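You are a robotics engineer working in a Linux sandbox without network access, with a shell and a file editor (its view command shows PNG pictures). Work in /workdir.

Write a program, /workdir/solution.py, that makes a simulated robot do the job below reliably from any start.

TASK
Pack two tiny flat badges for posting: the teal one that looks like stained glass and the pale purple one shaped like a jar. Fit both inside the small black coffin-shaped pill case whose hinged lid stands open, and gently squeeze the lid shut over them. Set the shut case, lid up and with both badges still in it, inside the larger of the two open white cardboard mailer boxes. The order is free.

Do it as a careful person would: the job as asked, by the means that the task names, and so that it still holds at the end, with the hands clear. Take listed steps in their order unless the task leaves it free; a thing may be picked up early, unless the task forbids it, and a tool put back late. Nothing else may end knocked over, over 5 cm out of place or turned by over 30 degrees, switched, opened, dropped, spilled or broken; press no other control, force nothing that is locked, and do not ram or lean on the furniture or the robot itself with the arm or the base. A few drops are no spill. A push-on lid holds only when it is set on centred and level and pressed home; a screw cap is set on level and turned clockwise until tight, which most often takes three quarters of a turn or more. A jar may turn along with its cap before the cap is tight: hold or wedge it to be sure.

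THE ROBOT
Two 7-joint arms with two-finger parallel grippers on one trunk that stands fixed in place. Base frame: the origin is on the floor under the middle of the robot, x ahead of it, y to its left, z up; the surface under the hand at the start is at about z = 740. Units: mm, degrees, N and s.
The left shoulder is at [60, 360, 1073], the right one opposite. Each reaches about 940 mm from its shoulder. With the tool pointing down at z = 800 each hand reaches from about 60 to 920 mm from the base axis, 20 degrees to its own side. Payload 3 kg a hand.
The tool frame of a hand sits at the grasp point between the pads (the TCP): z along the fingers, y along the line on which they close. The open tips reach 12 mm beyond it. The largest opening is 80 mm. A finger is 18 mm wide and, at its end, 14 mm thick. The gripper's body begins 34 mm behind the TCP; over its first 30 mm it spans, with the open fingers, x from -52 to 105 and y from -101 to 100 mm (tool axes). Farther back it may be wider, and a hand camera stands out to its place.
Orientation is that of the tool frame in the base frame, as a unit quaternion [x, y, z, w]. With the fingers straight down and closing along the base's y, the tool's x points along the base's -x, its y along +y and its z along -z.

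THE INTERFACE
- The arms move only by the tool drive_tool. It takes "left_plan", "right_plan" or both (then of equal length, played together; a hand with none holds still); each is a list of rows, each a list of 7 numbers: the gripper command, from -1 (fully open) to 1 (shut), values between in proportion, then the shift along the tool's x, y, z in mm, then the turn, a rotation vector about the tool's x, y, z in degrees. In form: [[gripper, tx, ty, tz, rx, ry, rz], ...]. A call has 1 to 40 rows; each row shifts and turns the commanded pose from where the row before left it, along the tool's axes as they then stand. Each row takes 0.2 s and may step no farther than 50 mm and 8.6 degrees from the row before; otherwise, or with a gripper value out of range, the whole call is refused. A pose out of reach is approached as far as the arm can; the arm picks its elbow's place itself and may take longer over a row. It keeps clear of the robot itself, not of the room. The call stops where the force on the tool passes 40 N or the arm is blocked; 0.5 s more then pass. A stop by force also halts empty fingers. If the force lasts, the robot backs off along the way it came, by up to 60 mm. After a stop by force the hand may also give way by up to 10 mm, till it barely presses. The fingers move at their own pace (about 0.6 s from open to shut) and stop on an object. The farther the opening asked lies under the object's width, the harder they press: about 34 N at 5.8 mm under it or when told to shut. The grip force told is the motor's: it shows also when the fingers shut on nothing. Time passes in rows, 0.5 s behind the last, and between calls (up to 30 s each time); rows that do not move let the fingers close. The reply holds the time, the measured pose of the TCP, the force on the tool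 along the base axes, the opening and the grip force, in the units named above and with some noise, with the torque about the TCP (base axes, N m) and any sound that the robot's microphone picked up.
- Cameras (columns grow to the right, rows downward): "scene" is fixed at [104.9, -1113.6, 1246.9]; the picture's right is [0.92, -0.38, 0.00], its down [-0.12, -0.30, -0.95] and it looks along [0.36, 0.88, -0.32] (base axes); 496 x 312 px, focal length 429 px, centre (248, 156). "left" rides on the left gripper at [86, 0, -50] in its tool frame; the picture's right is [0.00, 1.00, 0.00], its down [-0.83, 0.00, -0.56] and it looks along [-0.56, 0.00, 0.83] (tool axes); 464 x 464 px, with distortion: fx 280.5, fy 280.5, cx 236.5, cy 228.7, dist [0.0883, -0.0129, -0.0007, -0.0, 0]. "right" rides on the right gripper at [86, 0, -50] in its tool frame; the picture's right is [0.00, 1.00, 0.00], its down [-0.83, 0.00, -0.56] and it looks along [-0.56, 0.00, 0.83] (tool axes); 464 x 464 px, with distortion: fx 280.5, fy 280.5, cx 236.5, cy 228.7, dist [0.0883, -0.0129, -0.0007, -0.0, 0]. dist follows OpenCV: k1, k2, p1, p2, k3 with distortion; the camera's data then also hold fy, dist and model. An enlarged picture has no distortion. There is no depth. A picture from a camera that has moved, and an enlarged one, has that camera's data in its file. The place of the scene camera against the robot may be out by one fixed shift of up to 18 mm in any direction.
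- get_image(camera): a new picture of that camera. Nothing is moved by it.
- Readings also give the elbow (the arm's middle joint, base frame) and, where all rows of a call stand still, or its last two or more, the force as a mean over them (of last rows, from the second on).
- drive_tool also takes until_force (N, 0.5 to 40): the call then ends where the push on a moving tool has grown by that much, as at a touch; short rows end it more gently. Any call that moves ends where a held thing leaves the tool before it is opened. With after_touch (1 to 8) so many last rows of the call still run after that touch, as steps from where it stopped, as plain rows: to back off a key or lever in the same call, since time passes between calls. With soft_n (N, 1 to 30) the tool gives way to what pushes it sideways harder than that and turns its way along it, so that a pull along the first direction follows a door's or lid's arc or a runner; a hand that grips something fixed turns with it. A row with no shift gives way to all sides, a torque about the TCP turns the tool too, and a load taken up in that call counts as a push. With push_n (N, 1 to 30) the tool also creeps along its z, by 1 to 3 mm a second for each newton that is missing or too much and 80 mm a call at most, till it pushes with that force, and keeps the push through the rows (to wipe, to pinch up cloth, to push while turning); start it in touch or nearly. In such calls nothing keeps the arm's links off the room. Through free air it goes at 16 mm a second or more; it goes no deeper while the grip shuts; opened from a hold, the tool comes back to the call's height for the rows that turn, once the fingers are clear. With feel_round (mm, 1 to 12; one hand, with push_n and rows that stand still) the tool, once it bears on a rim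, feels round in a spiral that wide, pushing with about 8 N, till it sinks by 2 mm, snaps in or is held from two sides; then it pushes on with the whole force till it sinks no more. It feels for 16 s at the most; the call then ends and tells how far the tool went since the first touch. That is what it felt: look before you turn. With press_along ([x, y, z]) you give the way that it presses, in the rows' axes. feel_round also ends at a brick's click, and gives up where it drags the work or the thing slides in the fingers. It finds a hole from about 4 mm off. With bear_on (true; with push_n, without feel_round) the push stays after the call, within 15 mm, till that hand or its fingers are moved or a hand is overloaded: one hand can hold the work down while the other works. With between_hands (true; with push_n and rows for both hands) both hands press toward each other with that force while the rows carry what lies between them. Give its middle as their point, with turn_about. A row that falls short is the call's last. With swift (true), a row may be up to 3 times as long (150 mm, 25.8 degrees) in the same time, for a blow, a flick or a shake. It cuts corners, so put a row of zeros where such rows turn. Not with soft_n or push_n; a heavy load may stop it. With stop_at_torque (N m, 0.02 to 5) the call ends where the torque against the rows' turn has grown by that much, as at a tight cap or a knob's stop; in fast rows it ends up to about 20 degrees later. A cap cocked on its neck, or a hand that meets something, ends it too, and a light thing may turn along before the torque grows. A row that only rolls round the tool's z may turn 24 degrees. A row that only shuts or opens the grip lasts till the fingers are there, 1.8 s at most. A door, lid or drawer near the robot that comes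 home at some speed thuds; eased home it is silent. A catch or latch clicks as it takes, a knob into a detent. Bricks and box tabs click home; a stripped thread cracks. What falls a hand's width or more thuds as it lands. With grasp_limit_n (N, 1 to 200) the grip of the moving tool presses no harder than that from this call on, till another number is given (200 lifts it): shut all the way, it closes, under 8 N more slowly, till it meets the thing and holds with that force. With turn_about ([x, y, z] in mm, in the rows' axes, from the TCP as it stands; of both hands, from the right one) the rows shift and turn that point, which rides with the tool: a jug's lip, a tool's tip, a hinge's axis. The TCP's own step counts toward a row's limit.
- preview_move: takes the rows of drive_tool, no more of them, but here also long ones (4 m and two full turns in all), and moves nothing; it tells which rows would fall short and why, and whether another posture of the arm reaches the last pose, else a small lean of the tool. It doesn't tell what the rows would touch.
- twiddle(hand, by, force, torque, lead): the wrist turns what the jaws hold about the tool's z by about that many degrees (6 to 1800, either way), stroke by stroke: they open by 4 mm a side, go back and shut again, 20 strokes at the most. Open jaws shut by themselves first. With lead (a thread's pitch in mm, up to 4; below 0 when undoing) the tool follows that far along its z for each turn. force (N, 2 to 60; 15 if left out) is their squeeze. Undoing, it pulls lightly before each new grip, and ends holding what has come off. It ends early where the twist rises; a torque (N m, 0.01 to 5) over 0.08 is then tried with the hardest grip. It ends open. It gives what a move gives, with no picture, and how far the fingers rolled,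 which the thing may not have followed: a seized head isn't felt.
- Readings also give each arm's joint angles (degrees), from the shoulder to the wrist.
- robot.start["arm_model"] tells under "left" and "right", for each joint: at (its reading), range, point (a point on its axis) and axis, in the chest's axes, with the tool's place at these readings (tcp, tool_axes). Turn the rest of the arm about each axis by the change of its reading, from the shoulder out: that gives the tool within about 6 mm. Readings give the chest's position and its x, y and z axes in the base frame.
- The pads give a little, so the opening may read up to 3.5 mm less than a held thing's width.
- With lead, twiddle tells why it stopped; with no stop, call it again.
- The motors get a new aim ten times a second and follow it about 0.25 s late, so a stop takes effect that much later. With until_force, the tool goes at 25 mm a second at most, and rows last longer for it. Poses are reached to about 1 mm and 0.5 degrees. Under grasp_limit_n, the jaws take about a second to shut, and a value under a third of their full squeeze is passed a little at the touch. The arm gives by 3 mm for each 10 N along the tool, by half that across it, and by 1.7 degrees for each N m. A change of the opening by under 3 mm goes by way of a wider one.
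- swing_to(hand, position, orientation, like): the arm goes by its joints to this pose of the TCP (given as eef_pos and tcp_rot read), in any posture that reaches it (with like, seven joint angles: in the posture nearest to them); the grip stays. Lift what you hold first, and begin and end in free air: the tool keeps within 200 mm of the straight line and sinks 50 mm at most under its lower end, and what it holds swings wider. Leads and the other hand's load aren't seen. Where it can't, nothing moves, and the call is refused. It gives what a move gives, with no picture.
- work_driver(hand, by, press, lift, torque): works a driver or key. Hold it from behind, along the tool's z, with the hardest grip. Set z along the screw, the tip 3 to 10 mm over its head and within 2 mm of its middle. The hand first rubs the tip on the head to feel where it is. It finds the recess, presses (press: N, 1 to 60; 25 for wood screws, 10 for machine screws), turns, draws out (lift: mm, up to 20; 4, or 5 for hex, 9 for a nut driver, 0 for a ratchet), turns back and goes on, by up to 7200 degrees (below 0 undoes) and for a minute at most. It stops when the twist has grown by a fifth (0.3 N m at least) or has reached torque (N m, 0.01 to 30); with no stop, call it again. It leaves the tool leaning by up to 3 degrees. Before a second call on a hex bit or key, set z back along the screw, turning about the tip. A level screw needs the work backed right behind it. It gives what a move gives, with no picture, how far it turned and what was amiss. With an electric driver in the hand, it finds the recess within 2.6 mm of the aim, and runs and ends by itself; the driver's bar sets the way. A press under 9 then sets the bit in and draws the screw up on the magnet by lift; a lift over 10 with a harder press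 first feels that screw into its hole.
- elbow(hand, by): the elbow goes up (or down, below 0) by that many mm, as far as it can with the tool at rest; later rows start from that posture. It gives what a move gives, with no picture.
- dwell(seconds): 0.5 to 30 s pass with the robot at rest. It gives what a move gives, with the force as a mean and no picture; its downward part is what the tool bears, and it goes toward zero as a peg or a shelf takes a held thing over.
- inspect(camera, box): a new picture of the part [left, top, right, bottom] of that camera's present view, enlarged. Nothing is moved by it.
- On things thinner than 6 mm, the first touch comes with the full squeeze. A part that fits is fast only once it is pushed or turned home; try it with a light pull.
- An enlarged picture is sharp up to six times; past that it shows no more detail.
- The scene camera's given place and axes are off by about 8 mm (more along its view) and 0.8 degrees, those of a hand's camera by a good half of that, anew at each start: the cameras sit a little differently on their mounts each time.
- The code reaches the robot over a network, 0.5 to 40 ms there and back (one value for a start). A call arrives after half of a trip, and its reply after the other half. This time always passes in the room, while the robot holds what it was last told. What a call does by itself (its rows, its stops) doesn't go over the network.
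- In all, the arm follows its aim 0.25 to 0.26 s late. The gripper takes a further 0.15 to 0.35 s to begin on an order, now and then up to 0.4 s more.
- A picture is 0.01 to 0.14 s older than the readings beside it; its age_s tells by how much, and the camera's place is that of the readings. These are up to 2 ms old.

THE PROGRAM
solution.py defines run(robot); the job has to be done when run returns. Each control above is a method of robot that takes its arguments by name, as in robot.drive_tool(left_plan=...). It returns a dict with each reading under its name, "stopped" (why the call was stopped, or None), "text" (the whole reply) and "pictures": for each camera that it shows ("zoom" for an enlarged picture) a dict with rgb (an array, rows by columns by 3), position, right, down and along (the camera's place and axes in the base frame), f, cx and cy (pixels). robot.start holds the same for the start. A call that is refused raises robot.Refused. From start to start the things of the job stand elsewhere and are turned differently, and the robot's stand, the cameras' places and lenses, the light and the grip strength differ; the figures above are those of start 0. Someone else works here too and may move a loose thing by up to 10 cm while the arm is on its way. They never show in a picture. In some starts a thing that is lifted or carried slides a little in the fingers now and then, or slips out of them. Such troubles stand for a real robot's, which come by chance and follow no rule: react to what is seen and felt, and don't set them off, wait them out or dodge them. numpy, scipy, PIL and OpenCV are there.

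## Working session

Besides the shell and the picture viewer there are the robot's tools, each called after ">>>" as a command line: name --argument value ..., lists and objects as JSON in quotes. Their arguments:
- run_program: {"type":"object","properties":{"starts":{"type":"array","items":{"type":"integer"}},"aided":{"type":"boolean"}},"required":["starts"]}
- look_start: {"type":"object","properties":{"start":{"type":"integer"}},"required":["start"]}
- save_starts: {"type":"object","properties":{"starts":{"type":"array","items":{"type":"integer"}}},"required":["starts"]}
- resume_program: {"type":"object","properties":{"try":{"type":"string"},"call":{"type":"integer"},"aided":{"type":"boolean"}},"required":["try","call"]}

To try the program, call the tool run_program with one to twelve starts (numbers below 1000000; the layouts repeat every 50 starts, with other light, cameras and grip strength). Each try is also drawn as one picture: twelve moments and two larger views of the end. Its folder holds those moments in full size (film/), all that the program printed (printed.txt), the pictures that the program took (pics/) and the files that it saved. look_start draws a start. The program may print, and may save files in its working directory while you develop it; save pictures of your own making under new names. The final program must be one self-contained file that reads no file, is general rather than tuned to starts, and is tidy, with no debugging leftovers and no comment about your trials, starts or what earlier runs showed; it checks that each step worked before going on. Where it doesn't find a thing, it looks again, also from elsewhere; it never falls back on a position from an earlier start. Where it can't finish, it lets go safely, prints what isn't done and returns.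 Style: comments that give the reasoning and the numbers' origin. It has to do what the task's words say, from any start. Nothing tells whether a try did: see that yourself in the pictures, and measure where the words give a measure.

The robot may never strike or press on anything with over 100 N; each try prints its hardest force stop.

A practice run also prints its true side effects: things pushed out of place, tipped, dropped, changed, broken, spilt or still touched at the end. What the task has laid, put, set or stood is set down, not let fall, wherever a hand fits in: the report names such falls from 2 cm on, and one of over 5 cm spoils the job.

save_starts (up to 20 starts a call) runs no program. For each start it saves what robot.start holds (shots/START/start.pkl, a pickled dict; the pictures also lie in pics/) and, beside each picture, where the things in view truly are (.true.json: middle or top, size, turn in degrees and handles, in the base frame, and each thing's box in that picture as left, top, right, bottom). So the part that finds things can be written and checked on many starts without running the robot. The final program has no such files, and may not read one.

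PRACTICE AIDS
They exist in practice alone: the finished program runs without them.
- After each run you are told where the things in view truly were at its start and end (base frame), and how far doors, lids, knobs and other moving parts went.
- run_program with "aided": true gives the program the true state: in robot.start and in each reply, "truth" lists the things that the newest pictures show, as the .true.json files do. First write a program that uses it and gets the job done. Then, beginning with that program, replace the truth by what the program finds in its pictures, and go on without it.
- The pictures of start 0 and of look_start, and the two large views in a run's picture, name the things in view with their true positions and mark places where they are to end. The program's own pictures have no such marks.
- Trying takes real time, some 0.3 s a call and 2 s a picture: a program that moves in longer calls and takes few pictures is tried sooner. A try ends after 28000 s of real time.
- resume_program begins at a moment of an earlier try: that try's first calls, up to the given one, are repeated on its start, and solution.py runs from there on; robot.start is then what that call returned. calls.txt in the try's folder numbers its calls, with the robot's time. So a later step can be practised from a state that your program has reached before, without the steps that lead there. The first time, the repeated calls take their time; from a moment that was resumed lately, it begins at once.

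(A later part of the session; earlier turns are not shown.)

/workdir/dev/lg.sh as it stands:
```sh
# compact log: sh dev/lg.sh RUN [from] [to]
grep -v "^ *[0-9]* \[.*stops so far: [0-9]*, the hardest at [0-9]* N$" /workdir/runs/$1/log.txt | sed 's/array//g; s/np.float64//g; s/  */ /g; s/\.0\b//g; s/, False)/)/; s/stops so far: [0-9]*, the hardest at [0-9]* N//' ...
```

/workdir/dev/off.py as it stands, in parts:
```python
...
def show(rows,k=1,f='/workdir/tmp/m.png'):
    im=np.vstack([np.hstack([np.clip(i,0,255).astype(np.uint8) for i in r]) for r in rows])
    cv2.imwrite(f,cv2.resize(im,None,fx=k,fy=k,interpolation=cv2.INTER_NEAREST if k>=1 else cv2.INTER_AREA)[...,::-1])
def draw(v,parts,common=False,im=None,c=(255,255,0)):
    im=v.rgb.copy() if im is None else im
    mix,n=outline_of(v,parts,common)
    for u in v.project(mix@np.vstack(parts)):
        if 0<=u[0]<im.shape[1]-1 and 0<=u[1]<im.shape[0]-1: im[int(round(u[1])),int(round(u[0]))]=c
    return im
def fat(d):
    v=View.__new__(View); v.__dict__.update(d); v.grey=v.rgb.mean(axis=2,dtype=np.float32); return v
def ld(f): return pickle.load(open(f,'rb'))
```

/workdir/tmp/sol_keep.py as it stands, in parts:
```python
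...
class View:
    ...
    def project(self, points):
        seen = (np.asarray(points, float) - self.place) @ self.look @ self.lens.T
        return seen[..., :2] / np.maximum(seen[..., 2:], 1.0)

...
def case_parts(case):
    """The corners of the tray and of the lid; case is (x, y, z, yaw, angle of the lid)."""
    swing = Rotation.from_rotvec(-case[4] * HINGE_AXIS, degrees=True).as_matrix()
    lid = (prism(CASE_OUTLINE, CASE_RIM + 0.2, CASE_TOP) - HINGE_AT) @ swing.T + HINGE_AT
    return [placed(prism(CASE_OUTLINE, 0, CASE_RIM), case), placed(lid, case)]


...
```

>>> run_program --starts '[211,162,163,164,165,166,167,168,169,170]' --aided true

```text
start 211: the program ran to its end; ended at 360 s after 206 calls; force stops 0; side effects: none; picture: runs/027_start211/film.png
truly, at the start (base frame, mm): stained glass badge middle [312.0, -340.0, 741.0], turned -115.0 degrees; hinged pill case middle [610.0, 83.0, 748.0], turned -11.0 degrees; pill case lid middle [579.0, 88.0, 772.0], turned to 115.0 degrees (shut 0.0, open 115.0); large white mailer box top [700.0, -211.0, 762.0], turned -132.0 degrees; right dust flap of the large white mailer box middle [637.0, -277.0, 844.0], turned to 125.0 degrees (shut 0.0, open 200.0); lid of the large white mailer box middle [622.0, -140.0, 817.0], turned to 192.4 degrees (shut 0.0, open 205.0); tuck of the large white mailer box middle [578.0, -100.0, 806.0], turned to 86.0 degrees (shut 0.0, open 90.0); large white mailer box middle [700.0, -211.0, 794.0], turned -132.0 degrees; left dust flap of the large white mailer box middle [754.0, -149.0, 848.0], turned to 96.0 degrees (shut 0.0, open 200.0); plush bat middle [677.0, 186.0, 793.0]; gridded measuring board middle [664.0, -185.0, 752.0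], turned -85.0 degrees; tuck of the brown mailer box middle [795.0, -384.0, 884.0], turned to 78.0 degrees (shut 0.0, open 90.0); jointed skeleton toy middle [601.0, 325.0, 774.0], turned -90.0 degrees; sealed tube of pins middle [586.0, 217.0, 756.0], turned -65.0 degrees; small coffin box lid middle [635.0, -439.0, 772.0], turned -90.0 degrees; skeleton arm middle [600.0, 275.0, 753.0], turned to 0.8 degrees (shut -45.0, open 45.0)
truly, at the end (base frame, mm): hinged pill case middle [702.0, -214.0, 770.0], turned -24.0 degrees; pill case lid middle [702.0, -212.0, 781.0], turned to -0.0 degrees (shut 0.0, open 115.0); coffin box lid middle [409.0, 348.0, 782.0], turned -90.0 degrees; printed zip pouch middle [405.0, 506.0, 756.0], its own corners [[348.0, 591.0, 753.0], [320.0, 430.0, 754.0], [498.0, 401.0, 759.0], [507.0, 633.0, 757.0]], 97% lying open; back long flap of the tall grey carton middle [622.0, 736.0, 976.0], turned to 91.0 degrees (shut 0.0, open 200.0); postage stamp badge middle [500.0, -500.0, 741.0], turned -90.0 degrees; coffin box middle [409.0, 348.0, 759.0], turned -90.0 degrees; cat keychain middle [401.0, -598.0, 742.0], turned -90.0 degrees; skeleton sock middle [417.0, 619.0, 747.0], its own corners [[349.0, 647.0, 741.0], [294.0, 517.0, 738.0], [579.0, 602.0, 747.0], [591.0, 670.0, 742.0]], 100% lying open; key ring middle [454.0, -606.0, 742.0], turned to 0.0 degrees (shut -80.0, open 80.0); skeleton hand on backing card middle [563.0, 515.0, 743.0], turned -90.0 degrees; small coffin box lid middle [635.0, -439.0, 772.0], turned -90.0 degrees; right dust flap of the large white mailer box middle [637.0, -277.0, 843.0], turned to 125.0 degrees (shut 0.0, open 200.0); power key of the postal scale middle [614.0, -545.0, 759.0], slid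 to -0.0 (shut 0.0, open 2.0); ghost earrings on card middle [385.0, 293.0, 747.0], turned -90.0 degrees; right end flap of the tall grey carton middle [510.0, 836.0, 971.0], turned to 100.0 degrees (shut 0.0, open 200.0)
truly, parts that move: pill case lid turns from 0 (shut) to 115 (open) degrees: 115 at the start, -0 to 115 on the way, -0 at the end; right dust flap of the large white mailer box turns from 0 (shut) to 200 (open) degrees: 125 at the start, 125 to 125 on the way, 125 at the end; lid of the large white mailer box turns from 0 (shut) to 205 (open) degrees: 192.4 at the start, 192.4 to 192.5 on the way, 192.5 at the end; tuck of the large white mailer box turns from 0 (shut) to 90 (open) degrees: 86 at the start, 86 to 86 on the way, 86 at the end; left dust flap of the large white mailer box turns from 0 (shut) to 200 (open) degrees: 96 at the start, 96 to 96 on the way, 96 at the end; tuck of the brown mailer box turns from 0 (shut) to 90 (open) degrees: 78 at the start, 78 to 78 on the way, 78 at the end; skeleton arm turns from -45 (shut) to 45 (open) degrees: 0.8 at the start, 0.8 to 0.8 on the way, 0.8 at the end; skeleton arm turns from -45 (shut) to 45 (open) degrees: 0.8 at the start, 0.8 to 0.8 on the way, 0.8 at the end
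Setback: the pill case is no longer under the hand.
Setback: the right hand met something at [572.  86. 768.].
Setback: the pill case is not where it was.
Setback: the pill case is not where it was.
Setback: the pill case is not where it was.
Setback: the pill case is not where it was.
Done.

start 162: the program ran to its end; ended at 305 s after 187 calls; force stops 0; side effects: none; picture: runs/027_start162/film.png
truly, at the start (base frame, mm): stained glass badge middle [529.0, -361.0, 741.0], turned 5.0 degrees; hinged pill case middle [724.0, 143.0, 748.0], turned -139.0 degrees; skull jar badge middle [593.0, 71.0, 741.0], turned -41.0 degrees; pill case lid middle [747.0, 165.0, 772.0], turned to 115.0 degrees (shut 0.0, open 115.0); coffin box lid middle [509.0, 398.0, 782.0], turned -90.0 degrees; skeleton leg middle [642.0, 336.0, 753.0], turned to 9.3 degrees (shut -45.0, open 45.0); skeleton leg middle [638.0, 361.0, 754.0], turned to -15.0 degrees (shut -45.0, open 45.0); skull charm middle [571.0, 284.0, 743.0], turned -90.0 degrees; rag doll charm middle [592.0, 353.0, 747.0], turned -90.0 degrees; zombie charm middle [587.0, 314.0, 741.0], turned -90.0 degrees; pen button middle [579.0, 247.0, 746.0], slid to -0.0 (shut 0.0, open 5.0); sealed tube of pins middle [686.0, 267.0, 756.0], turned -65.0 degrees; sticky note pack middle [510.0, 296.0, 744.0], turned -90.0 degrees; spider pen middle [506.0, 252.0, 747.0], turned -95.0 degrees; bookmark middle [535.0, 223.0, 745.0], turned -90.0 degrees; jointed skeleton toy middle [701.0, 375.0, 774.0], turned -90.0 degrees
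truly, at the end (base frame, mm): hinged pill case middle [810.0, -142.0, 770.0], turned 154.0 degrees; skull jar badge middle [805.0, -145.0, 769.0], turned 166.0 degrees; pill case lid middle [810.0, -144.0, 781.0], turned to -0.0 degrees (shut 0.0, open 115.0); coffin box lid middle [509.0, 398.0, 782.0], turned -90.0 degrees; coffin box middle [509.0, 398.0, 759.0], turned -90.0 degrees; cat keychain middle [501.0, -548.0, 742.0], turned -90.0 degrees; ghost earrings on card middle [485.0, 343.0, 747.0], turned -90.0 degrees; key ring middle [554.0, -556.0, 742.0], turned to 0.0 degrees (shut -80.0, open 80.0); postage stamp badge middle [600.0, -450.0, 741.0], turned -90.0 degrees; sticky note pack middle [510.0, 296.0, 744.0], turned -90.0 degrees; rag doll charm middle [592.0, 353.0, 747.0], turned -90.0 degrees; zombie charm middle [587.0, 314.0, 741.0], turned -90.0 degrees; spider pen middle [506.0, 252.0, 747.0], turned -95.0 degrees; skull charm middle [571.0, 284.0, 743.0], turned -90.0 degrees; feather page marker middle [501.0, 237.0, 743.0], turned -90.0 degrees; skeleton leg middle [642.0, 336.0, 753.0], turned to 9.3 degrees (shut -45.0, open 45.0)
truly, parts that move: pill case lid turns from 0 (shut) to 115 (open) degrees: 115 at the start, 0 to 115 on the way, -0 at the end; skeleton leg turns from -45 (shut) to 45 (open) degrees: 9.3 at the start, 9.3 to 9.3 on the way, 9.3 at the end; skeleton leg turns from -45 (shut) to 45 (open) degrees: -15 at the start, -15 to -15 on the way, -15 at the end; pen button slides from 0 (shut) to 5 (open) mm: -0 at the start, -0 to -0 on the way, -0 at the end; skeleton leg turns from -45 (shut) to 45 (open) degrees: -15 at the start, -15 to 9.3 on the way, 9.3 at the end; key ring turns from -80 (shut) to 80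 (open) degrees: -0.1 at the start, -0.1 to 0 on the way, 0 at the end; tuck of the large white mailer box turns from 0 (shut) to 90 (open) degrees: 86 at the start, 86 to 86 on the way, 86 at the end; lid of the large white mailer box turns from 0 (shut) to 205 (open) degrees: 192.4 at the start, 192.4 to 192.6 on the way, 192.6 at the end
Setback: the jar badge is not where it was.
Done.

start 163: the program ran to its end; ended at 307 s after 178 calls; force stops 0; side effects: none; picture: runs/027_start163/film.png
truly, at the start (base frame, mm): stained glass badge middle [553.0, -365.0, 741.0], turned 38.0 degrees; hinged pill case middle [746.0, 106.0, 748.0], turned -13.0 degrees; skull jar badge middle [485.0, -127.0, 741.0], turned -107.0 degrees; pill case lid middle [715.0, 112.0, 772.0], turned to 115.0 degrees (shut 0.0, open 115.0); large white mailer box top [800.0, -161.0, 762.0], turned -132.0 degrees; right dust flap of the large white mailer box middle [737.0, -227.0, 844.0], turned to 125.0 degrees (shut 0.0, open 200.0); heart box lid middle [470.0, 81.0, 786.0], turned -90.0 degrees; spider pen middle [506.0, 252.0, 747.0], turned -95.0 degrees; bookmark middle [535.0, 223.0, 745.0], turned -90.0 degrees; key ring middle [498.0, 190.0, 742.0], turned to -0.1 degrees (shut -80.0, open 80.0); feather page marker middle [501.0, 237.0, 743.0], turned -90.0 degrees; feather page marker middle [502.0, 234.0, 742.0], turned -90.0 degrees; feather page marker middle [504.0, 229.0, 741.0], turned -90.0 degrees; pen button middle [579.0, 247.0, 746.0], slid to -0.0 (shut 0.0, open 5.0); web heart keychain middle [442.0, 177.0, 742.0], turned -90.0 degrees; sticky note pack middle [510.0, 296.0, 744.0], turned -90.0 degrees
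truly, at the end (base frame, mm): hinged pill case middle [808.0, -156.0, 770.0], turned -27.0 degrees; pill case lid middle [808.0, -154.0, 781.0], turned to -0.0 degrees (shut 0.0, open 115.0); coffin box lid middle [509.0, 398.0, 782.0], turned -90.0 degrees; printed zip pouch middle [505.0, 556.0, 756.0], its own corners [[448.0, 641.0, 753.0], [420.0, 480.0, 754.0], [598.0, 451.0, 759.0], [607.0, 683.0, 757.0]], 97% lying open; coffin box middle [509.0, 398.0, 759.0], turned -90.0 degrees; cat keychain middle [501.0, -548.0, 742.0], turned -90.0 degrees; ghost earrings on card middle [485.0, 343.0, 747.0], turned -90.0 degrees; key ring middle [554.0, -556.0, 742.0], turned to 0.0 degrees (shut -80.0, open 80.0); postage stamp badge middle [600.0, -450.0, 741.0], turned -90.0 degrees; sticky note pack middle [510.0, 296.0, 744.0], turned -90.0 degrees; rag doll charm middle [592.0, 353.0, 747.0], turned -90.0 degrees; skeleton sock middle [517.0, 669.0, 747.0], its own corners [[449.0, 697.0, 741.0], [394.0, 567.0, 738.0], [679.0, 652.0, 747.0], [691.0, 720.0, 742.0]], 100% lying open; potion bottle ornament middle [647.0, 428.0, 748.0], turned -90.0 degrees; zombie charm middle [587.0, 314.0, 741.0], turned -90.0 degrees; spider pen middle [506.0, 252.0, 747.0], turned -95.0 degrees; skull charm middle [571.0, 284.0, 743.0], turned -90.0 degrees
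truly, parts that move: pill case lid turns from 0 (shut) to 115 (open) degrees: 115 at the start, 0 to 115 on the way, -0 at the end; right dust flap of the large white mailer box turns from 0 (shut) to 200 (open) degrees: 125 at the start, 125 to 125 on the way, 125 at the end; key ring turns from -80 (shut) to 80 (open) degrees: -0.1 at the start, -0.1 to 0 on the way, 0 at the end; pen button slides from 0 (shut) to 5 (open) mm: -0 at the start, -0 to -0 on the way, -0 at the end; tuck of the large white mailer box turns from 0 (shut) to 90 (open) degrees: 86 at the start, 86 to 86 on the way, 86 at the end; key ring turns from -80 (shut) to 80 (open) degrees: 0 at the start, 0 to 0 on the way, 0 at the end; lid of the large white mailer box turns from 0 (shut) to 205 (open) degrees: 192.4 at the start, 192.4 to 192.5 on the way, 192.5 at the end; key ring turns from -80 (shut) to 80 (open) degrees: -0.1 at the start, -0.1 to -0.1 on the way, -0.1 at the end
Setback: the teal badge does not show in the case.
Done.

start 164: the program ran to its end; ended at 261 s after 156 calls; force stops 0; side effects: none; picture: runs/027_start164/film.png
truly, at the start (base frame, mm): stained glass badge middle [455.0, -169.0, 741.0], turned -118.0 degrees; hinged pill case middle [689.0, 85.0, 748.0], turned 136.0 degrees; skull jar badge middle [610.0, 18.0, 741.0], turned -80.0 degrees; pill case lid middle [712.0, 64.0, 772.0], turned to 115.0 degrees (shut 0.0, open 115.0); large white mailer box top [800.0, -210.0, 762.0], turned -132.0 degrees; right dust flap of the large white mailer box middle [737.0, -277.0, 844.0], turned to 125.0 degrees (shut 0.0, open 200.0); lid of the large white mailer box middle [722.0, -140.0, 817.0], turned to 192.4 degrees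 (shut 0.0, open 205.0); coffin box lid middle [509.0, 348.0, 782.0], turned -90.0 degrees; tuck of the large white mailer box middle [678.0, -99.0, 806.0], turned to 86.0 degrees (shut 0.0, open 90.0); skeleton leg middle [638.0, 311.0, 754.0], turned to -15.0 degrees (shut -45.0, open 45.0); skeleton leg middle [642.0, 286.0, 753.0], turned to 9.3 degrees (shut -45.0, open 45.0); jointed skeleton toy middle [701.0, 325.0, 774.0], turned -90.0 degrees; rag doll charm middle [592.0, 303.0, 747.0], turned -90.0 degrees; zombie charm middle [586.0, 264.0, 741.0], turned -90.0 degrees; skeleton arm middle [700.0, 275.0, 753.0], turned to 0.8 degrees (shut -45.0, open 45.0); skeleton arm middle [697.0, 351.0, 756.0], turned to 0.0 degrees (shut -45.0, open 45.0)
truly, at the end (base frame, mm): stained glass badge middle [799.0, -206.0, 766.0], turned 142.0 degrees; hinged pill case middle [802.0, -202.0, 770.0], turned 155.0 degrees; skull jar badge middle [799.0, -206.0, 769.0], turned 165.0 degrees; pill case lid middle [803.0, -204.0, 781.0], turned to -0.0 degrees (shut 0.0, open 115.0); coffin box middle [509.0, 348.0, 759.0], turned -90.0 degrees; cat keychain middle [501.0, -598.0, 742.0], turned -90.0 degrees; postage stamp badge middle [600.0, -500.0, 741.0], turned -90.0 degrees; key ring middle [555.0, -606.0, 742.0], turned to 0.0 degrees (shut -80.0, open 80.0); ghost earrings on card middle [485.0, 293.0, 747.0], turned -90.0 degrees; back long flap of the tall grey carton middle [722.0, 736.0, 976.0], turned to 91.0 degrees (shut 0.0, open 200.0); potion bottle ornament middle [647.0, 378.0, 748.0], turned -90.0 degrees; skeleton hand on backing card middle [663.0, 515.0, 743.0], turned -90.0 degrees; rag doll charm middle [592.0, 303.0, 747.0], turned -90.0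 degrees; right end flap of the tall grey carton middle [610.0, 836.0, 971.0], turned to 100.0 degrees (shut 0.0, open 200.0); sticky note pack middle [510.0, 246.0, 744.0], turned -90.0 degrees; potion bottle ornament middle [685.0, 382.0, 746.0], turned -90.0 degrees
truly, parts that move: pill case lid turns from 0 (shut) to 115 (open) degrees: 115 at the start, 0 to 115 on the way, -0 at the end; right dust flap of the large white mailer box turns from 0 (shut) to 200 (open) degrees: 125 at the start, 125 to 125 on the way, 125 at the end; lid of the large white mailer box turns from 0 (shut) to 205 (open) degrees: 192.4 at the start, 192.4 to 192.5 on the way, 192.5 at the end; tuck of the large white mailer box turns from 0 (shut) to 90 (open) degrees: 86 at the start, 86 to 86 on the way, 86 at the end; skeleton leg turns from -45 (shut) to 45 (open) degrees: -15 at the start, -15 to -15 on the way, -15 at the end; skeleton leg turns from -45 (shut) to 45 (open) degrees: 9.3 at the start, 9.3 to 9.3 on the way, 9.3 at the end; skeleton arm turns from -45 (shut) to 45 (open) degrees: 0.8 at the start, 0.8 to 0.8 on the way, 0.8 at the end; skeleton arm turns from -45 (shut) to 45 (open) degrees: 0 at the start, 0 to 0 on the way, 0 at the end
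Done.

start 165: the program ran to its end; ended at 315 s after 185 calls; force stops 0; side effects: none; picture: runs/027_start165/film.png
truly, at the start (base frame, mm): stained glass badge middle [526.0, -369.0, 741.0], turned 151.0 degrees; hinged pill case middle [662.0, 122.0, 748.0], turned 130.0 degrees; skull jar badge middle [427.0, -26.0, 741.0], turned 149.0 degrees; pill case lid middle [682.0, 98.0, 772.0], turned to 115.0 degrees (shut 0.0, open 115.0); large white mailer box top [800.0, -161.0, 762.0], turned -132.0 degrees; right dust flap of the large white mailer box middle [737.0, -227.0, 844.0], turned to 125.0 degrees (shut 0.0, open 200.0); lid of the large white mailer box middle [722.0, -90.0, 817.0], turned to 192.4 degrees (shut 0.0, open 205.0); tuck of the large white mailer box middle [678.0, -50.0, 806.0], turned to 86.0 degrees (shut 0.0, open 90.0); heart box lid middle [470.0, 81.0, 786.0], turned -90.0 degrees; spider pen middle [506.0, 252.0, 747.0], turned -95.0 degrees; feather page marker middle [501.0, 237.0, 743.0], turned -90.0 degrees; bookmark middle [535.0, 223.0, 745.0], turned -90.0 degrees; feather page marker middle [502.0, 234.0, 742.0], turned -90.0 degrees; feather page marker middle [504.0, 229.0, 741.0], turned -90.0 degrees; key ring middle [498.0, 190.0, 742.0], turned to -0.1 degrees (shut -80.0, open 80.0); sticky note pack middle [510.0, 296.0, 744.0], turned -90.0 degrees
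truly, at the end (base frame, mm): hinged pill case middle [811.0, -154.0, 770.0], turned -26.0 degrees; skull jar badge middle [814.0, -151.0, 769.0], turned 165.0 degrees; pill case lid middle [810.0, -152.0, 781.0], turned to -0.0 degrees (shut 0.0, open 115.0); coffin box lid middle [509.0, 398.0, 782.0], turned -90.0 degrees; printed zip pouch middle [505.0, 556.0, 756.0], its own corners [[448.0, 641.0, 753.0], [420.0, 480.0, 754.0], [598.0, 451.0, 759.0], [607.0, 683.0, 757.0]], 97% lying open; coffin box middle [509.0, 398.0, 759.0], turned -90.0 degrees; cat keychain middle [501.0, -548.0, 742.0], turned -90.0 degrees; ghost earrings on card middle [485.0, 343.0, 747.0], turned -90.0 degrees; key ring middle [554.0, -556.0, 742.0], turned to 0.0 degrees (shut -80.0, open 80.0); postage stamp badge middle [600.0, -450.0, 741.0], turned -90.0 degrees; sticky note pack middle [510.0, 296.0, 744.0], turned -90.0 degrees; rag doll charm middle [592.0, 353.0, 747.0], turned -90.0 degrees; skeleton sock middle [517.0, 669.0, 747.0], its own corners [[449.0, 697.0, 741.0], [394.0, 567.0, 738.0], [679.0, 652.0, 747.0], [691.0, 720.0, 742.0]], 100% lying open; potion bottle ornament middle [647.0, 428.0, 748.0], turned -90.0 degrees; potion bottle ornament middle [653.0, 444.0, 744.0], turned -90.0 degrees; skeleton leg middle [638.0, 361.0, 754.0], turned to -15.0 degrees (shut -45.0, open 45.0)
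truly, parts that move: pill case lid turns from 0 (shut) to 115 (open) degrees: 115 at the start, -0 to 115 on the way, -0 at the end; right dust flap of the large white mailer box turns from 0 (shut) to 200 (open) degrees: 125 at the start, 125 to 125 on the way, 125 at the end; lid of the large white mailer box turns from 0 (shut) to 205 (open) degrees: 192.4 at the start, 192.4 to 192.7 on the way, 192.7 at the end; tuck of the large white mailer box turns from 0 (shut) to 90 (open) degrees: 86 at the start, 86 to 86 on the way, 86 at the end; key ring turns from -80 (shut) to 80 (open) degrees: -0.1 at the start, -0.1 to 0 on the way, 0 at the end; pen button slides from 0 (shut) to 5 (open) mm: -0 at the start, -0 to -0 on the way, -0 at the end; key ring turns from -80 (shut) to 80 (open) degrees: 0 at the start, 0 to 0 on the way, 0 at the end; key ring turns from -80 (shut) to 80 (open) degrees: -0.1 at the start, -0.1 to -0.1 on the way, -0.1 at the end
Setback: the teal badge is no longer under the hand.
Done.

start 166: the program ran to its end; ended at 297 s after 183 calls; force stops 0; side effects: none; picture: runs/027_start166/film.png
truly, at the start (base frame, mm): stained glass badge middle [447.0, -323.0, 741.0], turned 121.0 degrees; hinged pill case middle [556.0, 71.0, 748.0], turned 93.0 degrees; skull jar badge middle [523.0, 135.0, 741.0], turned 1.0 degrees; pill case lid middle [558.0, 40.0, 772.0], turned to 115.0 degrees (shut 0.0, open 115.0); large white mailer box top [750.0, -161.0, 762.0], turned -132.0 degrees; right dust flap of the large white mailer box middle [687.0, -227.0, 844.0], turned to 125.0 degrees (shut 0.0, open 200.0); lid of the large white mailer box middle [672.0, -90.0, 817.0], turned to 192.4 degrees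 (shut 0.0, open 205.0); plush bat middle [727.0, 236.0, 793.0]; pen button middle [529.0, 247.0, 746.0], slid to -0.0 (shut 0.0, open 5.0); heart box lid middle [420.0, 81.0, 786.0], turned -90.0 degrees; sealed tube of pins middle [636.0, 267.0, 756.0], turned -65.0 degrees; bookmark middle [485.0, 223.0, 745.0], turned -90.0 degrees; tuck of the large white mailer box middle [628.0, -50.0, 806.0], turned to 86.0 degrees (shut 0.0, open 90.0); string doll middle [658.0, 235.0, 752.0], turned -90.0 degrees; skull charm middle [521.0, 284.0, 743.0], turned -90.0 degrees; key ring middle [448.0, 190.0, 742.0], turned to -0.1 degrees (shut -80.0, open 80.0)
truly, at the end (base frame, mm): hinged pill case middle [754.0, -166.0, 770.0], turned -27.0 degrees; skull jar badge middle [756.0, -160.0, 769.0], turned -14.0 degrees; pill case lid middle [753.0, -165.0, 781.0], turned to -0.0 degrees (shut 0.0, open 115.0); coffin box lid middle [459.0, 398.0, 782.0], turned -90.0 degrees; coffin box middle [459.0, 398.0, 759.0], turned -90.0 degrees; cat keychain middle [451.0, -548.0, 742.0], turned -90.0 degrees; key ring middle [504.0, -556.0, 742.0], turned to 0.0 degrees (shut -80.0, open 80.0); ghost earrings on card middle [435.0, 343.0, 747.0], turned -90.0 degrees; postage stamp badge middle [550.0, -450.0, 741.0], turned -90.0 degrees; rag doll charm middle [542.0, 353.0, 747.0], turned -90.0 degrees; sticky note pack middle [460.0, 296.0, 744.0], turned -90.0 degrees; skeleton leg middle [588.0, 361.0, 754.0], turned to -15.0 degrees (shut -45.0, open 45.0); zombie charm middle [537.0, 314.0, 741.0], turned -90.0 degrees; skeleton leg middle [592.0, 336.0, 753.0], turned to 9.3 degrees (shut -45.0, open 45.0); skull charm middle [521.0, 284.0, 743.0], turned -90.0 degrees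; power key of the postal scale middle [664.0, -495.0, 759.0], slid to -0.0 (shut 0.0, open 2.0)
truly, parts that move: pill case lid turns from 0 (shut) to 115 (open) degrees: 115 at the start, -0 to 115 on the way, -0 at the end; right dust flap of the large white mailer box turns from 0 (shut) to 200 (open) degrees: 125 at the start, 125 to 125 on the way, 125 at the end; lid of the large white mailer box turns from 0 (shut) to 205 (open) degrees: 192.4 at the start, 192.4 to 192.5 on the way, 192.5 at the end; pen button slides from 0 (shut) to 5 (open) mm: -0 at the start, -0 to -0 on the way, -0 at the end; tuck of the large white mailer box turns from 0 (shut) to 90 (open) degrees: 86 at the start, 86 to 86 on the way, 86 at the end; key ring turns from -80 (shut) to 80 (open) degrees: -0.1 at the start, -0.1 to 0 on the way, 0 at the end; skeleton leg turns from -45 (shut) to 45 (open) degrees: 9.3 at the start, -15 to 9.3 on the way, -15 at the end; key ring turns from -80 (shut) to 80 (open) degrees: 0 at the start, 0 to 0 on the way, 0 at the end
Setback: the left hand met something at [584. 105. 768.].
Done.

start 167: the program ran to its end; ended at 339 s after 203 calls; force stops 0; side effects: none; picture: runs/027_start167/film.png
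truly, at the start (base frame, mm): stained glass badge middle [522.0, -323.0, 741.0], turned 175.0 degrees; hinged pill case middle [720.0, 150.0, 748.0], turned 0.0 degrees; pill case lid middle [689.0, 149.0, 772.0], turned to 115.0 degrees (shut 0.0, open 115.0); large white mailer box top [800.0, -161.0, 762.0], turned -132.0 degrees; right dust flap of the large white mailer box middle [737.0, -227.0, 844.0], turned to 125.0 degrees (shut 0.0, open 200.0); coffin box lid middle [509.0, 398.0, 782.0], turned -90.0 degrees; spider pen middle [506.0, 252.0, 747.0], turned -95.0 degrees; sticky note pack middle [510.0, 296.0, 744.0], turned -90.0 degrees; feather page marker middle [501.0, 237.0, 743.0], turned -90.0 degrees; bookmark middle [535.0, 223.0, 745.0], turned -90.0 degrees; feather page marker middle [502.0, 234.0, 742.0], turned -90.0 degrees; ghost earrings on card middle [485.0, 343.0, 747.0], turned -90.0 degrees; feather page marker middle [504.0, 229.0, 741.0], turned -90.0 degrees; pen button middle [579.0, 247.0, 746.0], slid to -0.0 (shut 0.0, open 5.0); skull charm middle [571.0, 284.0, 743.0], turned -90.0 degrees; key ring middle [498.0, 190.0, 742.0], turned to -0.1 degrees (shut -80.0, open 80.0)
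truly, at the end (base frame, mm): hinged pill case middle [811.0, -153.0, 770.0], turned -27.0 degrees; pill case lid middle [811.0, -151.0, 781.0], turned to -0.0 degrees (shut 0.0, open 115.0); coffin box lid middle [509.0, 398.0, 782.0], turned -90.0 degrees; coffin box middle [509.0, 398.0, 759.0], turned -90.0 degrees; cat keychain middle [501.0, -548.0, 742.0], turned -90.0 degrees; ghost earrings on card middle [485.0, 343.0, 747.0], turned -90.0 degrees; key ring middle [554.0, -556.0, 742.0], turned to 0.0 degrees (shut -80.0, open 80.0); postage stamp badge middle [600.0, -450.0, 741.0], turned -90.0 degrees; sticky note pack middle [510.0, 296.0, 744.0], turned -90.0 degrees; rag doll charm middle [592.0, 353.0, 747.0], turned -90.0 degrees; zombie charm middle [587.0, 314.0, 741.0], turned -90.0 degrees; spider pen middle [506.0, 252.0, 747.0], turned -95.0 degrees; skull charm middle [571.0, 284.0, 743.0], turned -90.0 degrees; feather page marker middle [501.0, 237.0, 743.0], turned -90.0 degrees; skeleton leg middle [642.0, 336.0, 753.0], turned to 9.3 degrees (shut -45.0, open 45.0); power key of the postal scale middle [714.0, -495.0, 759.0], slid to -0.0 (shut 0.0, open 2.0)
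truly, parts that move: pill case lid turns from 0 (shut) to 115 (open) degrees: 115 at the start, 0 to 115 on the way, -0 at the end; right dust flap of the large white mailer box turns from 0 (shut) to 200 (open) degrees: 125 at the start, 125 to 125 on the way, 125 at the end; pen button slides from 0 (shut) to 5 (open) mm: -0 at the start, -0 to -0 on the way, -0 at the end; key ring turns from -80 (shut) to 80 (open) degrees: -0.1 at the start, -0.1 to 0 on the way, 0 at the end; skeleton leg turns from -45 (shut) to 45 (open) degrees: -15 at the start, -15 to 9.3 on the way, 9.3 at the end; tuck of the large white mailer box turns from 0 (shut) to 90 (open) degrees: 86 at the start, 86 to 86 on the way, 86 at the end; key ring turns from -80 (shut) to 80 (open) degrees: 0 at the start, 0 to 0 on the way, 0 at the end; lid of the large white mailer box turns from 0 (shut) to 205 (open) degrees: 192.4 at the start, 192.4 to 192.5 on the way, 192.5 at the end
Setback: the teal badge does not show in the case.
Setback: the jar badge does not show in the case.
Done.

start 168: the program ran to its end; ended at 302 s after 179 calls; force stops 0; side effects: none; picture: runs/027_start168/film.png
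truly, at the start (base frame, mm): stained glass badge middle [411.0, -243.0, 741.0], turned -53.0 degrees; hinged pill case middle [589.0, 94.0, 748.0], turned -3.0 degrees; skull jar badge middle [378.0, -139.0, 741.0], turned -148.0 degrees; pill case lid middle [558.0, 95.0, 772.0], turned to 115.0 degrees (shut 0.0, open 115.0); large white mailer box top [750.0, -160.0, 762.0], turned -132.0 degrees; right dust flap of the large white mailer box middle [687.0, -227.0, 844.0], turned to 125.0 degrees (shut 0.0, open 200.0); lid of the large white mailer box middle [672.0, -90.0, 817.0], turned to 192.4 degrees (shut 0.0, open 205.0); plush bat middle [727.0, 236.0, 793.0]; left dust flap of the large white mailer box middle [804.0, -98.0, 848.0], turned to 96.0 degrees (shut 0.0, open 200.0); tuck of the brown mailer box middle [845.0, -334.0, 884.0], turned to 78.0 degrees (shut 0.0, open 90.0); large white mailer box middle [750.0, -160.0, 794.0], turned -132.0 degrees; sealed tube of pins middle [635.0, 267.0, 756.0], turned -65.0 degrees; tuck of the large white mailer box middle [628.0, -49.0, 806.0], turned to 86.0 degrees (shut 0.0, open 90.0); string doll middle [658.0, 235.0, 752.0], turned -90.0 degrees; pen button middle [529.0, 247.0, 746.0], slid to -0.0 (shut 0.0, open 5.0); skeleton arm middle [650.0, 325.0, 753.0], turned to 0.8 degrees (shut -45.0, open 45.0)
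truly, at the end (base frame, mm): hinged pill case middle [755.0, -167.0, 770.0], turned -24.0 degrees; pill case lid middle [754.0, -165.0, 781.0], turned to -0.0 degrees (shut 0.0, open 115.0); coffin box lid middle [459.0, 398.0, 782.0], turned -90.0 degrees; printed zip pouch middle [454.0, 556.0, 756.0], its own corners [[398.0, 641.0, 753.0], [370.0, 480.0, 754.0], [548.0, 451.0, 759.0], [557.0, 683.0, 757.0]], 97% lying open; coffin box middle [459.0, 398.0, 759.0], turned -90.0 degrees; cat keychain middle [451.0, -548.0, 742.0], turned -90.0 degrees; key ring middle [505.0, -556.0, 742.0], turned to 0.0 degrees (shut -80.0, open 80.0); postage stamp badge middle [550.0, -450.0, 741.0], turned -90.0 degrees; rag doll charm middle [542.0, 353.0, 747.0], turned -90.0 degrees; potion bottle ornament middle [597.0, 428.0, 748.0], turned -90.0 degrees; sticky note pack middle [460.0, 296.0, 744.0], turned -90.0 degrees; skeleton hand on backing card middle [613.0, 565.0, 743.0], turned -90.0 degrees; zombie charm middle [536.0, 314.0, 741.0], turned -90.0 degrees; power key of the postal scale middle [664.0, -495.0, 759.0], slid to -0.0 (shut 0.0, open 2.0); spider pen middle [456.0, 252.0, 747.0], turned -95.0 degrees; jointed skeleton toy middle [651.0, 375.0, 774.0], turned -90.0 degrees
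truly, parts that move: pill case lid turns from 0 (shut) to 115 (open) degrees: 115 at the start, 0 to 115 on the way, -0 at the end; right dust flap of the large white mailer box turns from 0 (shut) to 200 (open) degrees: 125 at the start, 125 to 125 on the way, 125 at the end; lid of the large white mailer box turns from 0 (shut) to 205 (open) degrees: 192.4 at the start, 192.4 to 192.6 on the way, 192.6 at the end; left dust flap of the large white mailer box turns from 0 (shut) to 200 (open) degrees: 96 at the start, 96 to 96 on the way, 96 at the end; tuck of the brown mailer box turns from 0 (shut) to 90 (open) degrees: 78 at the start, 78 to 78 on the way, 78 at the end; tuck of the large white mailer box turns from 0 (shut) to 90 (open) degrees: 86 at the start, 86 to 86 on the way, 86 at the end; pen button slides from 0 (shut) to 5 (open) mm: -0 at the start, -0 to -0 on the way, -0 at the end; skeleton arm turns from -45 (shut) to 45 (open) degrees: 0.8 at the start, 0.8 to 0.8 on the way, 0.8 at the end
Setback: the teal badge does not show in the case.
Setback: the jar badge has slid in the fingers.
Done.

start 169: the program ran to its end; ended at 319 s after 194 calls; force stops 0; side effects: none; picture: runs/027_start169/film.png
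truly, at the start (base frame, mm): stained glass badge middle [365.0, -333.0, 741.0], turned -154.0 degrees; hinged pill case middle [608.0, 137.0, 748.0], turned -158.0 degrees; skull jar badge middle [336.0, -129.0, 741.0], turned -55.0 degrees; pill case lid middle [637.0, 149.0, 772.0], turned to 115.0 degrees (shut 0.0, open 115.0); large white mailer box top [700.0, -161.0, 762.0], turned -132.0 degrees; right dust flap of the large white mailer box middle [637.0, -227.0, 844.0], turned to 125.0 degrees (shut 0.0, open 200.0); lid of the large white mailer box middle [622.0, -90.0, 817.0], turned to 192.4 degrees (shut 0.0, open 205.0); plush bat middle [677.0, 236.0, 793.0]; sealed tube of pins middle [586.0, 267.0, 756.0], turned -65.0 degrees; skeleton leg middle [542.0, 336.0, 753.0], turned to 9.3 degrees (shut -45.0, open 45.0); skeleton leg middle [538.0, 361.0, 754.0], turned to -15.0 degrees (shut -45.0, open 45.0); jointed skeleton toy middle [601.0, 375.0, 774.0], turned -90.0 degrees; skeleton arm middle [600.0, 325.0, 753.0], turned to 0.8 degrees (shut -45.0, open 45.0); pen button middle [479.0, 247.0, 746.0], slid to -0.0 (shut 0.0, open 5.0); tuck of the large white mailer box middle [578.0, -50.0, 806.0], turned to 86.0 degrees (shut 0.0, open 90.0); skull charm middle [471.0, 285.0, 743.0], turned -90.0 degrees
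truly, at the end (base frame, mm): hinged pill case middle [699.0, -150.0, 770.0], turned 153.0 degrees; skull jar badge middle [697.0, -156.0, 766.0], turned -16.0 degrees; pill case lid middle [699.0, -152.0, 781.0], turned to -0.0 degrees (shut 0.0, open 115.0); coffin box lid middle [409.0, 398.0, 782.0], turned -90.0 degrees; printed zip pouch middle [405.0, 556.0, 756.0], its own corners [[348.0, 641.0, 753.0], [320.0, 480.0, 754.0], [498.0, 451.0, 759.0], [507.0, 683.0, 757.0]], 97% lying open; coffin box middle [409.0, 398.0, 759.0], turned -90.0 degrees; cat keychain middle [401.0, -548.0, 742.0], turned -90.0 degrees; key ring middle [454.0, -556.0, 742.0], turned to 0.0 degrees (shut -80.0, open 80.0); postage stamp badge middle [500.0, -450.0, 741.0], turned -90.0 degrees; potion bottle ornament middle [547.0, 428.0, 748.0], turned -90.0 degrees; ghost earrings on card middle [385.0, 343.0, 747.0], turned -90.0 degrees; rag doll charm middle [492.0, 353.0, 747.0], turned -90.0 degrees; skeleton hand on backing card middle [563.0, 565.0, 743.0], turned -90.0 degrees; power key of the postal scale middle [614.0, -495.0, 759.0], slid to -0.0 (shut 0.0, open 2.0); jointed skeleton toy middle [601.0, 375.0, 774.0], turned -90.0 degrees; back long flap of the tall grey carton middle [622.0, 786.0, 976.0], turned to 91.0 degrees (shut 0.0, open 200.0)
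truly, parts that move: pill case lid turns from 0 (shut) to 115 (open) degrees: 115 at the start, 0 to 115 on the way, -0 at the end; right dust flap of the large white mailer box turns from 0 (shut) to 200 (open) degrees: 125 at the start, 125 to 125 on the way, 125 at the end; lid of the large white mailer box turns from 0 (shut) to 205 (open) degrees: 192.4 at the start, 192.4 to 193 on the way, 193 at the end; skeleton leg turns from -45 (shut) to 45 (open) degrees: 9.3 at the start, 9.3 to 9.3 on the way, 9.3 at the end; skeleton leg turns from -45 (shut) to 45 (open) degrees: -15 at the start, -15 to -15 on the way, -15 at the end; skeleton arm turns from -45 (shut) to 45 (open) degrees: 0.8 at the start, 0 to 0.8 on the way, 0.8 at the end; pen button slides from 0 (shut) to 5 (open) mm: -0 at the start, -0 to -0 on the way, -0 at the end; tuck of the large white mailer box turns from 0 (shut) to 90 (open) degrees: 86 at the start, 86 to 86 on the way, 86 at the end
Setback: the teal badge has slid in the fingers.
Setback: the teal badge slipped out of the fingers.
Done.

start 170: the program ran to its end; ended at 380 s after 235 calls; force stops 0; side effects: none; picture: runs/027_start170/film.png
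truly, at the start (base frame, mm): stained glass badge middle [472.0, -408.0, 741.0], turned 55.0 degrees; hinged pill case middle [630.0, 86.0, 748.0], turned 11.0 degrees; skull jar badge middle [454.0, -123.0, 741.0], turned 74.0 degrees; pill case lid middle [600.0, 79.0, 772.0], turned to 115.0 degrees (shut 0.0, open 115.0); large white mailer box top [750.0, -161.0, 762.0], turned -132.0 degrees; right dust flap of the large white mailer box middle [687.0, -227.0, 844.0], turned to 125.0 degrees (shut 0.0, open 200.0); pen button middle [529.0, 247.0, 746.0], slid to -0.0 (shut 0.0, open 5.0); sealed tube of pins middle [636.0, 267.0, 756.0], turned -65.0 degrees; plush bat middle [727.0, 236.0, 793.0]; bookmark middle [485.0, 223.0, 745.0], turned -90.0 degrees; skull charm middle [521.0, 284.0, 743.0], turned -90.0 degrees; lid of the large white mailer box middle [672.0, -90.0, 817.0], turned to 192.4 degrees (shut 0.0, open 205.0); string doll middle [658.0, 235.0, 752.0], turned -90.0 degrees; skeleton leg middle [592.0, 336.0, 753.0], turned to 9.3 degrees (shut -45.0, open 45.0); spider pen middle [456.0, 252.0, 747.0], turned -95.0 degrees; zombie charm middle [537.0, 314.0, 741.0], turned -90.0 degrees
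truly, at the end (base frame, mm): hinged pill case middle [753.0, -161.0, 770.0], turned -28.0 degrees; pill case lid middle [753.0, -159.0, 781.0], turned to -0.0 degrees (shut 0.0, open 115.0); coffin box lid middle [459.0, 398.0, 782.0], turned -90.0 degrees; printed zip pouch middle [455.0, 556.0, 756.0], its own corners [[398.0, 641.0, 753.0], [370.0, 480.0, 754.0], [548.0, 451.0, 759.0], [557.0, 683.0, 757.0]], 97% lying open; coffin box middle [459.0, 398.0, 759.0], turned -90.0 degrees; cat keychain middle [451.0, -548.0, 742.0], turned -90.0 degrees; key ring middle [504.0, -556.0, 742.0], turned to 0.0 degrees (shut -80.0, open 80.0); ghost earrings on card middle [435.0, 343.0, 747.0], turned -90.0 degrees; postage stamp badge middle [550.0, -450.0, 741.0], turned -90.0 degrees; rag doll charm middle [542.0, 353.0, 747.0], turned -90.0 degrees; potion bottle ornament middle [597.0, 428.0, 748.0], turned -90.0 degrees; sticky note pack middle [460.0, 296.0, 744.0], turned -90.0 degrees; skeleton leg middle [588.0, 361.0, 754.0], turned to -15.0 degrees (shut -45.0, open 45.0); skeleton sock middle [467.0, 669.0, 747.0], its own corners [[399.0, 697.0, 741.0], [344.0, 567.0, 738.0], [629.0, 652.0, 747.0], [641.0, 720.0, 742.0]], 100% lying open; skeleton hand on backing card middle [613.0, 564.0, 743.0], turned -90.0 degrees; zombie charm middle [537.0, 314.0, 741.0], turned -90.0 degrees
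truly, parts that move: pill case lid turns from 0 (shut) to 115 (open) degrees: 115 at the start, 0 to 115 on the way, -0 at the end; right dust flap of the large white mailer box turns from 0 (shut) to 200 (open) degrees: 125 at the start, 125 to 125 on the way, 125 at the end; pen button slides from 0 (shut) to 5 (open) mm: -0 at the start, -0 to -0 on the way, -0 at the end; lid of the large white mailer box turns from 0 (shut) to 205 (open) degrees: 192.4 at the start, 192.4 to 192.8 on the way, 192.8 at the end; skeleton leg turns from -45 (shut) to 45 (open) degrees: 9.3 at the start, -15 to 9.3 on the way, -15 at the end; skeleton arm turns from -45 (shut) to 45 (open) degrees: 0.8 at the start, 0.8 to 0.8 on the way, 0.8 at the end; key ring turns from -80 (shut) to 80 (open) degrees: 0 at the start, -0.1 to 0 on the way, 0 at the end; tuck of the large white mailer box turns from 0 (shut) to 90 (open) degrees: 86 at the start, 86 to 86 on the way, 86 at the end
Setback: the teal badge is no longer under the hand.
Setback: the teal badge does not show in the case.
Done.
```

```bash
cd /workdir; sh dev/lg.sh 027_start211 | grep -v "lies_in" | cut -c1-130 | sed -n '/lay_badge/,$p' | head -56; echo; sh dev/lg.sh 027_start166 | grep -B7 -A6 '!!' | cut -c1-130; for s in 163 167 168 170; do echo == $s; sh dev/lg.sh 027_start$s | grep -B5 -A4 'does not show' | cut -c1-110; done
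```

```text
#72 lay_badge right
 way right 180 0 0 26 30
 75 sight pill case [573.1 80.8 740. 362.3 115. ] 0.56 ([577, 84, 748], 10, 0, 115)
 !! the pill case is no longer under the hand
#77 look_round pill case
 86 sight pill case [576.5 83.4 740. 363. 115. ] 0.8 ([577, 84, 748], 10, 0, 115)
#86 lay_badge right
 way right 180 0 0 26 27
 89 sight pill case [573.2 80.7 740. 362.3 115. ] 0.56 ([577, 84, 748], 10, 0, 115)
 slid -0.5
 92 [572.4, 85.5, 767.8] 18.6 stopped in row 6 (righ..touch
 !! the right hand met something at [572. 86. 768.]
#92 put_down right
 97 [336.8, -339.7, 752.5] 18.6 stopped in row 16 (rig..touch
 101 sight teal badge [ 336.6 -340.2 740. 50.8] ([336, -341, 741], -117, 0)
#101 pick_badge teal badge right
 104 sight teal badge [ 336.8 -339.9 740. 50.8] ([336, -341, 741], -117, 0)
 way 0 0 38
 108 [337.4, -339.8, 752.2] 37.7 stopped in row 11 (rig..touch
 grip [ 337.4 -339.8 752.2] 18.6
#112 lay_badge right
 way right 0 0 0 26 27
 115 sight pill case [578.2 81.4 740. 361.5 115. ] 0.76 ([577, 84, 748], 9, 0, 115)
 !! the pill case is not where it was
#115 lay_badge right
 way right 180 0 0 26 25
 118 sight pill case [572.5 81. 740. 361.9 115. ] 0.53 ([577, 84, 748], 9, 0, 115)
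 !! the pill case is not where it was
#118 lay_badge right
 way right 0 0 0 26 27
 121 sight pill case [578.7 81.1 740. 361.2 115. ] 0.76 ([577, 84, 748], 9, 0, 115)
 !! the pill case is not where it was
#121 lay_badge right
 way right 180 0 0 26 22
 124 sight pill case [572.9 81. 740. 361.7 115. ] 0.62 ([577, 84, 748], 9, 0, 115)
 !! the pill case is not where it was
#124 lay_badge right
 way right 0 0 0 26 27
 127 sight pill case [577.7 81.9 740. 361.7 115. ] 0.78 ([577, 84, 748], 9, 0, 115)
 slid -0.5
 131 [577, 86.7, 755.2] 18.6 stopped in row 25 (rig..touch
 135 sight pill case [577.5 85.4 740. 362. 115. ] 0.76 ([576, 84, 748], 9, 0, 115)
#135 pick_badge jar badge right
 138 sight jar badge [ 338.8 -182.4 740. -6.4] ([338, -182, 741], -177, 0)
 way 0 0 38
 142 [338.8, -183, 752.4] 37.6 stopped in row 14 (rig..touch
 grip [ 338.8 -182.7 752.4] 15.7
#146 lay_badge right
 way right 0 0 0 26 30
 149 sight pill case [577.2 85. 740. 362.1 115. ] 0.85 ([576, 84, 748], 9, 0, 115)
 slid 0
 153 [576.5, 89.8, 758.4] 15.7 stopped in row 20 (rig..touch
 157 sight pill case [577.2 85.3 740. 362.1 115. ] 0.8 ([576, 84, 748], 9, 0, 115)
#157 squeeze_lid
 way left -85 0 25 80 8
 162 sight pill case [575.3 85.6 740. 362.5 115. ] 0.8 ([576, 84, 748], 9, 0, 115)

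#61 slide_case right
 64 sight pill case [571.5 88.5 740. 76.9 115. ] 0.84 ([571, 89, 748], 84, 0, 115)
 74 sight pill case [584.7 103.1 740. 70.8 115. ] 0.84 ([584, 104, 748], 77, 0, 115)
 drag ('left', 180, 0, 0, 20, (([592.7, 103.1, 740. , 70.8, 115. ]), ([600.7, 103.1, 740. , 70.8, 115. ])))
#74 slide_case left
 79 sight pill case [584.2 103. 740. 70.6 115. ] 0.91 ([584, 104, 748], 77, 0, 115)
 82 [584.5, 104.7, 767.9] 19.6 stopped in row 7 (left..touch
 !! the left hand met something at [584. 105. 768.]
 drag ('right', 0, 0, 0, 20, (([592.2, 103. , 740. , 70.6, 115. ]), ([600.2, 103. , 740. , 70.6, 115. ])))
#82 slide_case right
 87 sight pill case [584.4 103.2 740. 70.7 115. ] 0.9 ([584, 104, 748], 77, 0, 115)
 97 sight pill case [598.6 103.8 740. 72. 115. ] 0.89 ([599, 105, 748], 79, 0, 115)
#97 pick_badge teal badge right
 100 sight teal badge [ 447.7 -322.6 740. -58.2] ([447, -323, 741], 121, 0)
== 163
 88 sight pill case [659.3 117.8 740. 7.4 115. ] 0.6 ([662, 119, 748], 14, 0, 115)
 slid -0.5
 92 [658.4, 122.8, 755.4] 18.6 stopped in row 23 (rig..touch
 96 sight pill case [659.2 117.2 740. 7.4 115. ] 0.61 ([662, 118, 748], 14, 0, 115)
 lies_in False ([656, 122, 744], -163, 0)
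 !! the teal badge does not show in the case
#96 look_round teal badge
 lies_in True ([656, 122, 744], -163, 0)
#107 pick_badge jar badge right
 112 sight jar badge [ 483.9 -128.5 740. 56.6] ([485, -127, 741], -107, 0)
== 167
 90 sight pill case [670. 129.2 740. 7.4 115. ] 0.7 ([670, 128, 748], 14, 0, 114.8)
 slid -0.5
 94 [670.7, 134.5, 755.5] 18.1 stopped in row 24 (rig..touch
 98 sight pill case [670.3 129.4 740. 7.9 115. ] 0.73 ([671, 128, 748], 14, 0, 114.8)
 lies_in False ([667, 134, 744], 5, 0)
 !! the teal badge does not show in the case
#98 look_round teal badge
 lies_in True ([667, 134, 744], 5, 0)
 drag ('right', 180, 0, 0, 20, (([666.3, 121.4, 740. , 7.9, 115. ]), ([662.3, 113.4, 740. , 7.9, 115. ])))
#109 slide_case right
--
 138 sight pill case [663.3 124.1 740. 7.7 115. ] 0.7 ([663, 123, 748], 14, 0, 114.9)
 slid 0
 142 [661.4, 128.2, 758.5] 15.8 stopped in row 14 (rig..touch
 146 sight pill case [663.6 124.1 740. 8. 115. ] 0.74 ([663, 123, 748], 14, 0, 114.9)
 lies_in False ([659, 128, 747], 27, 0)
 !! the jar badge does not show in the case
#146 look_round jar badge
 lies_in True ([659, 128, 747], 27, 0)
#157 squeeze_lid
 way left -85 0 25 80 9
== 168
 62 sight pill case [588.3 94. 740. 350.9 115. ] 0.91 ([589, 94, 748], -3, 0, 115)
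 slid 3
 66 [587.7, 98.7, 755.9] 18.4 stopped in row 25 (rig..touch
 70 sight pill case [587.9 94.8 740. 351.5 115. ] 0.92 ([589, 95, 748], -2, 0, 115)
 lies_in False ([588, 100, 744], 174, 0)
 !! the teal badge does not show in the case
#70 look_round teal badge
 lies_in True ([588, 100, 744], 174, 0)
#81 pick_badge jar badge right
 86 sight jar badge [ 377.1 -139.9 740. 18.6] ([378, -139, 741], -148, 0)
== 170
 128 sight pill case [595.1 112.1 740. 5.5 115. ] 0.66 ([596, 112, 748], 12, 0, 115)
 slid 0
 132 [594.7, 116, 755.4] 18.7 stopped in row 24 (rig..touch
 136 sight pill case [595.7 114.9 740. 5.5 115. ] 0.63 ([596, 114, 748], 12, 0, 115)
 lies_in False ([594, 118, 744], -176, 0)
 !! the teal badge does not show in the case
#136 look_round teal badge
 lies_in True ([594, 118, 744], -176, 0)
#147 nudge_badge jar badge
 nudge ('right', 120, 0, 0, ([ 429.5, -138.7, 740. , 32.4]))
```

```bash
cd /workdir; cat dev/a5.py; python - <<'E'
import sys
sys.path.insert(0,'/workdir/dev')
from off import *
rows=[[],[]]
for f in ['027_start211/075','027_start211/115','027_start163/096','025_start158/104']:
    name,V,near,res,truth=ld(f'/workdir/runs/{f}_sight.pkl'); v=fat(V[0])
    tc=np.r_[truth[0][:2],740,truth[1]-6.6,115]
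    u=v.project(tc[:3]+[0,0,20]).astype(int)
    im=draw(v,case_parts(res)); im=draw(v,case_parts(tc),im=im,c=(0,255,0))
    for r,i in zip(rows,(v.rgb,im)): r.append(np.pad(i,((100,100),(100,100),(0,0)))[u[1]:u[1]+200,u[0]:u[0]+200])
show(rows,1.9)
E
```

```text
exec(open('/workdir/dev/off.py').read())
import collections
R=collections.defaultdict(list)
for f in sorted(sum([glob.glob(f'runs/{p}*/*_sight.pkl') for p in sys.argv[1:]],[])):
    name,vs,near,r,t=ld(f)
    if name!=CASE or r is None or not t or len(vs)>1 or np.hypot(*(r[:2]-t[0][:2]))>15: continue
    v=fat(vs[0]); tilt=np.degrees(np.arccos(-v.axes[2,2]))
    e=(r[:2]-t[0][:2])@turn('z',r[3])[:2,:2]; en=(near[:2]-t[0][:2])@turn('z',r[3])[:2,:2]
    R[(round(tilt/12),r[4])].append(np.r_[e,wrapped(r[3]-t[1]+6.6),en])
    if tilt>18 and r[4]>0: print(f[5:25],e.round(1),en.round(1),round(wrapped(r[3]-t[1]+6.6),1),round(fit_case([v],r,(1.5,))[1],2))
for k,a in R.items(): a=np.array(a); print(k,len(a),np.median(a,0),a.std(0),np.abs(a-np.median(a,0)).max(0))
```

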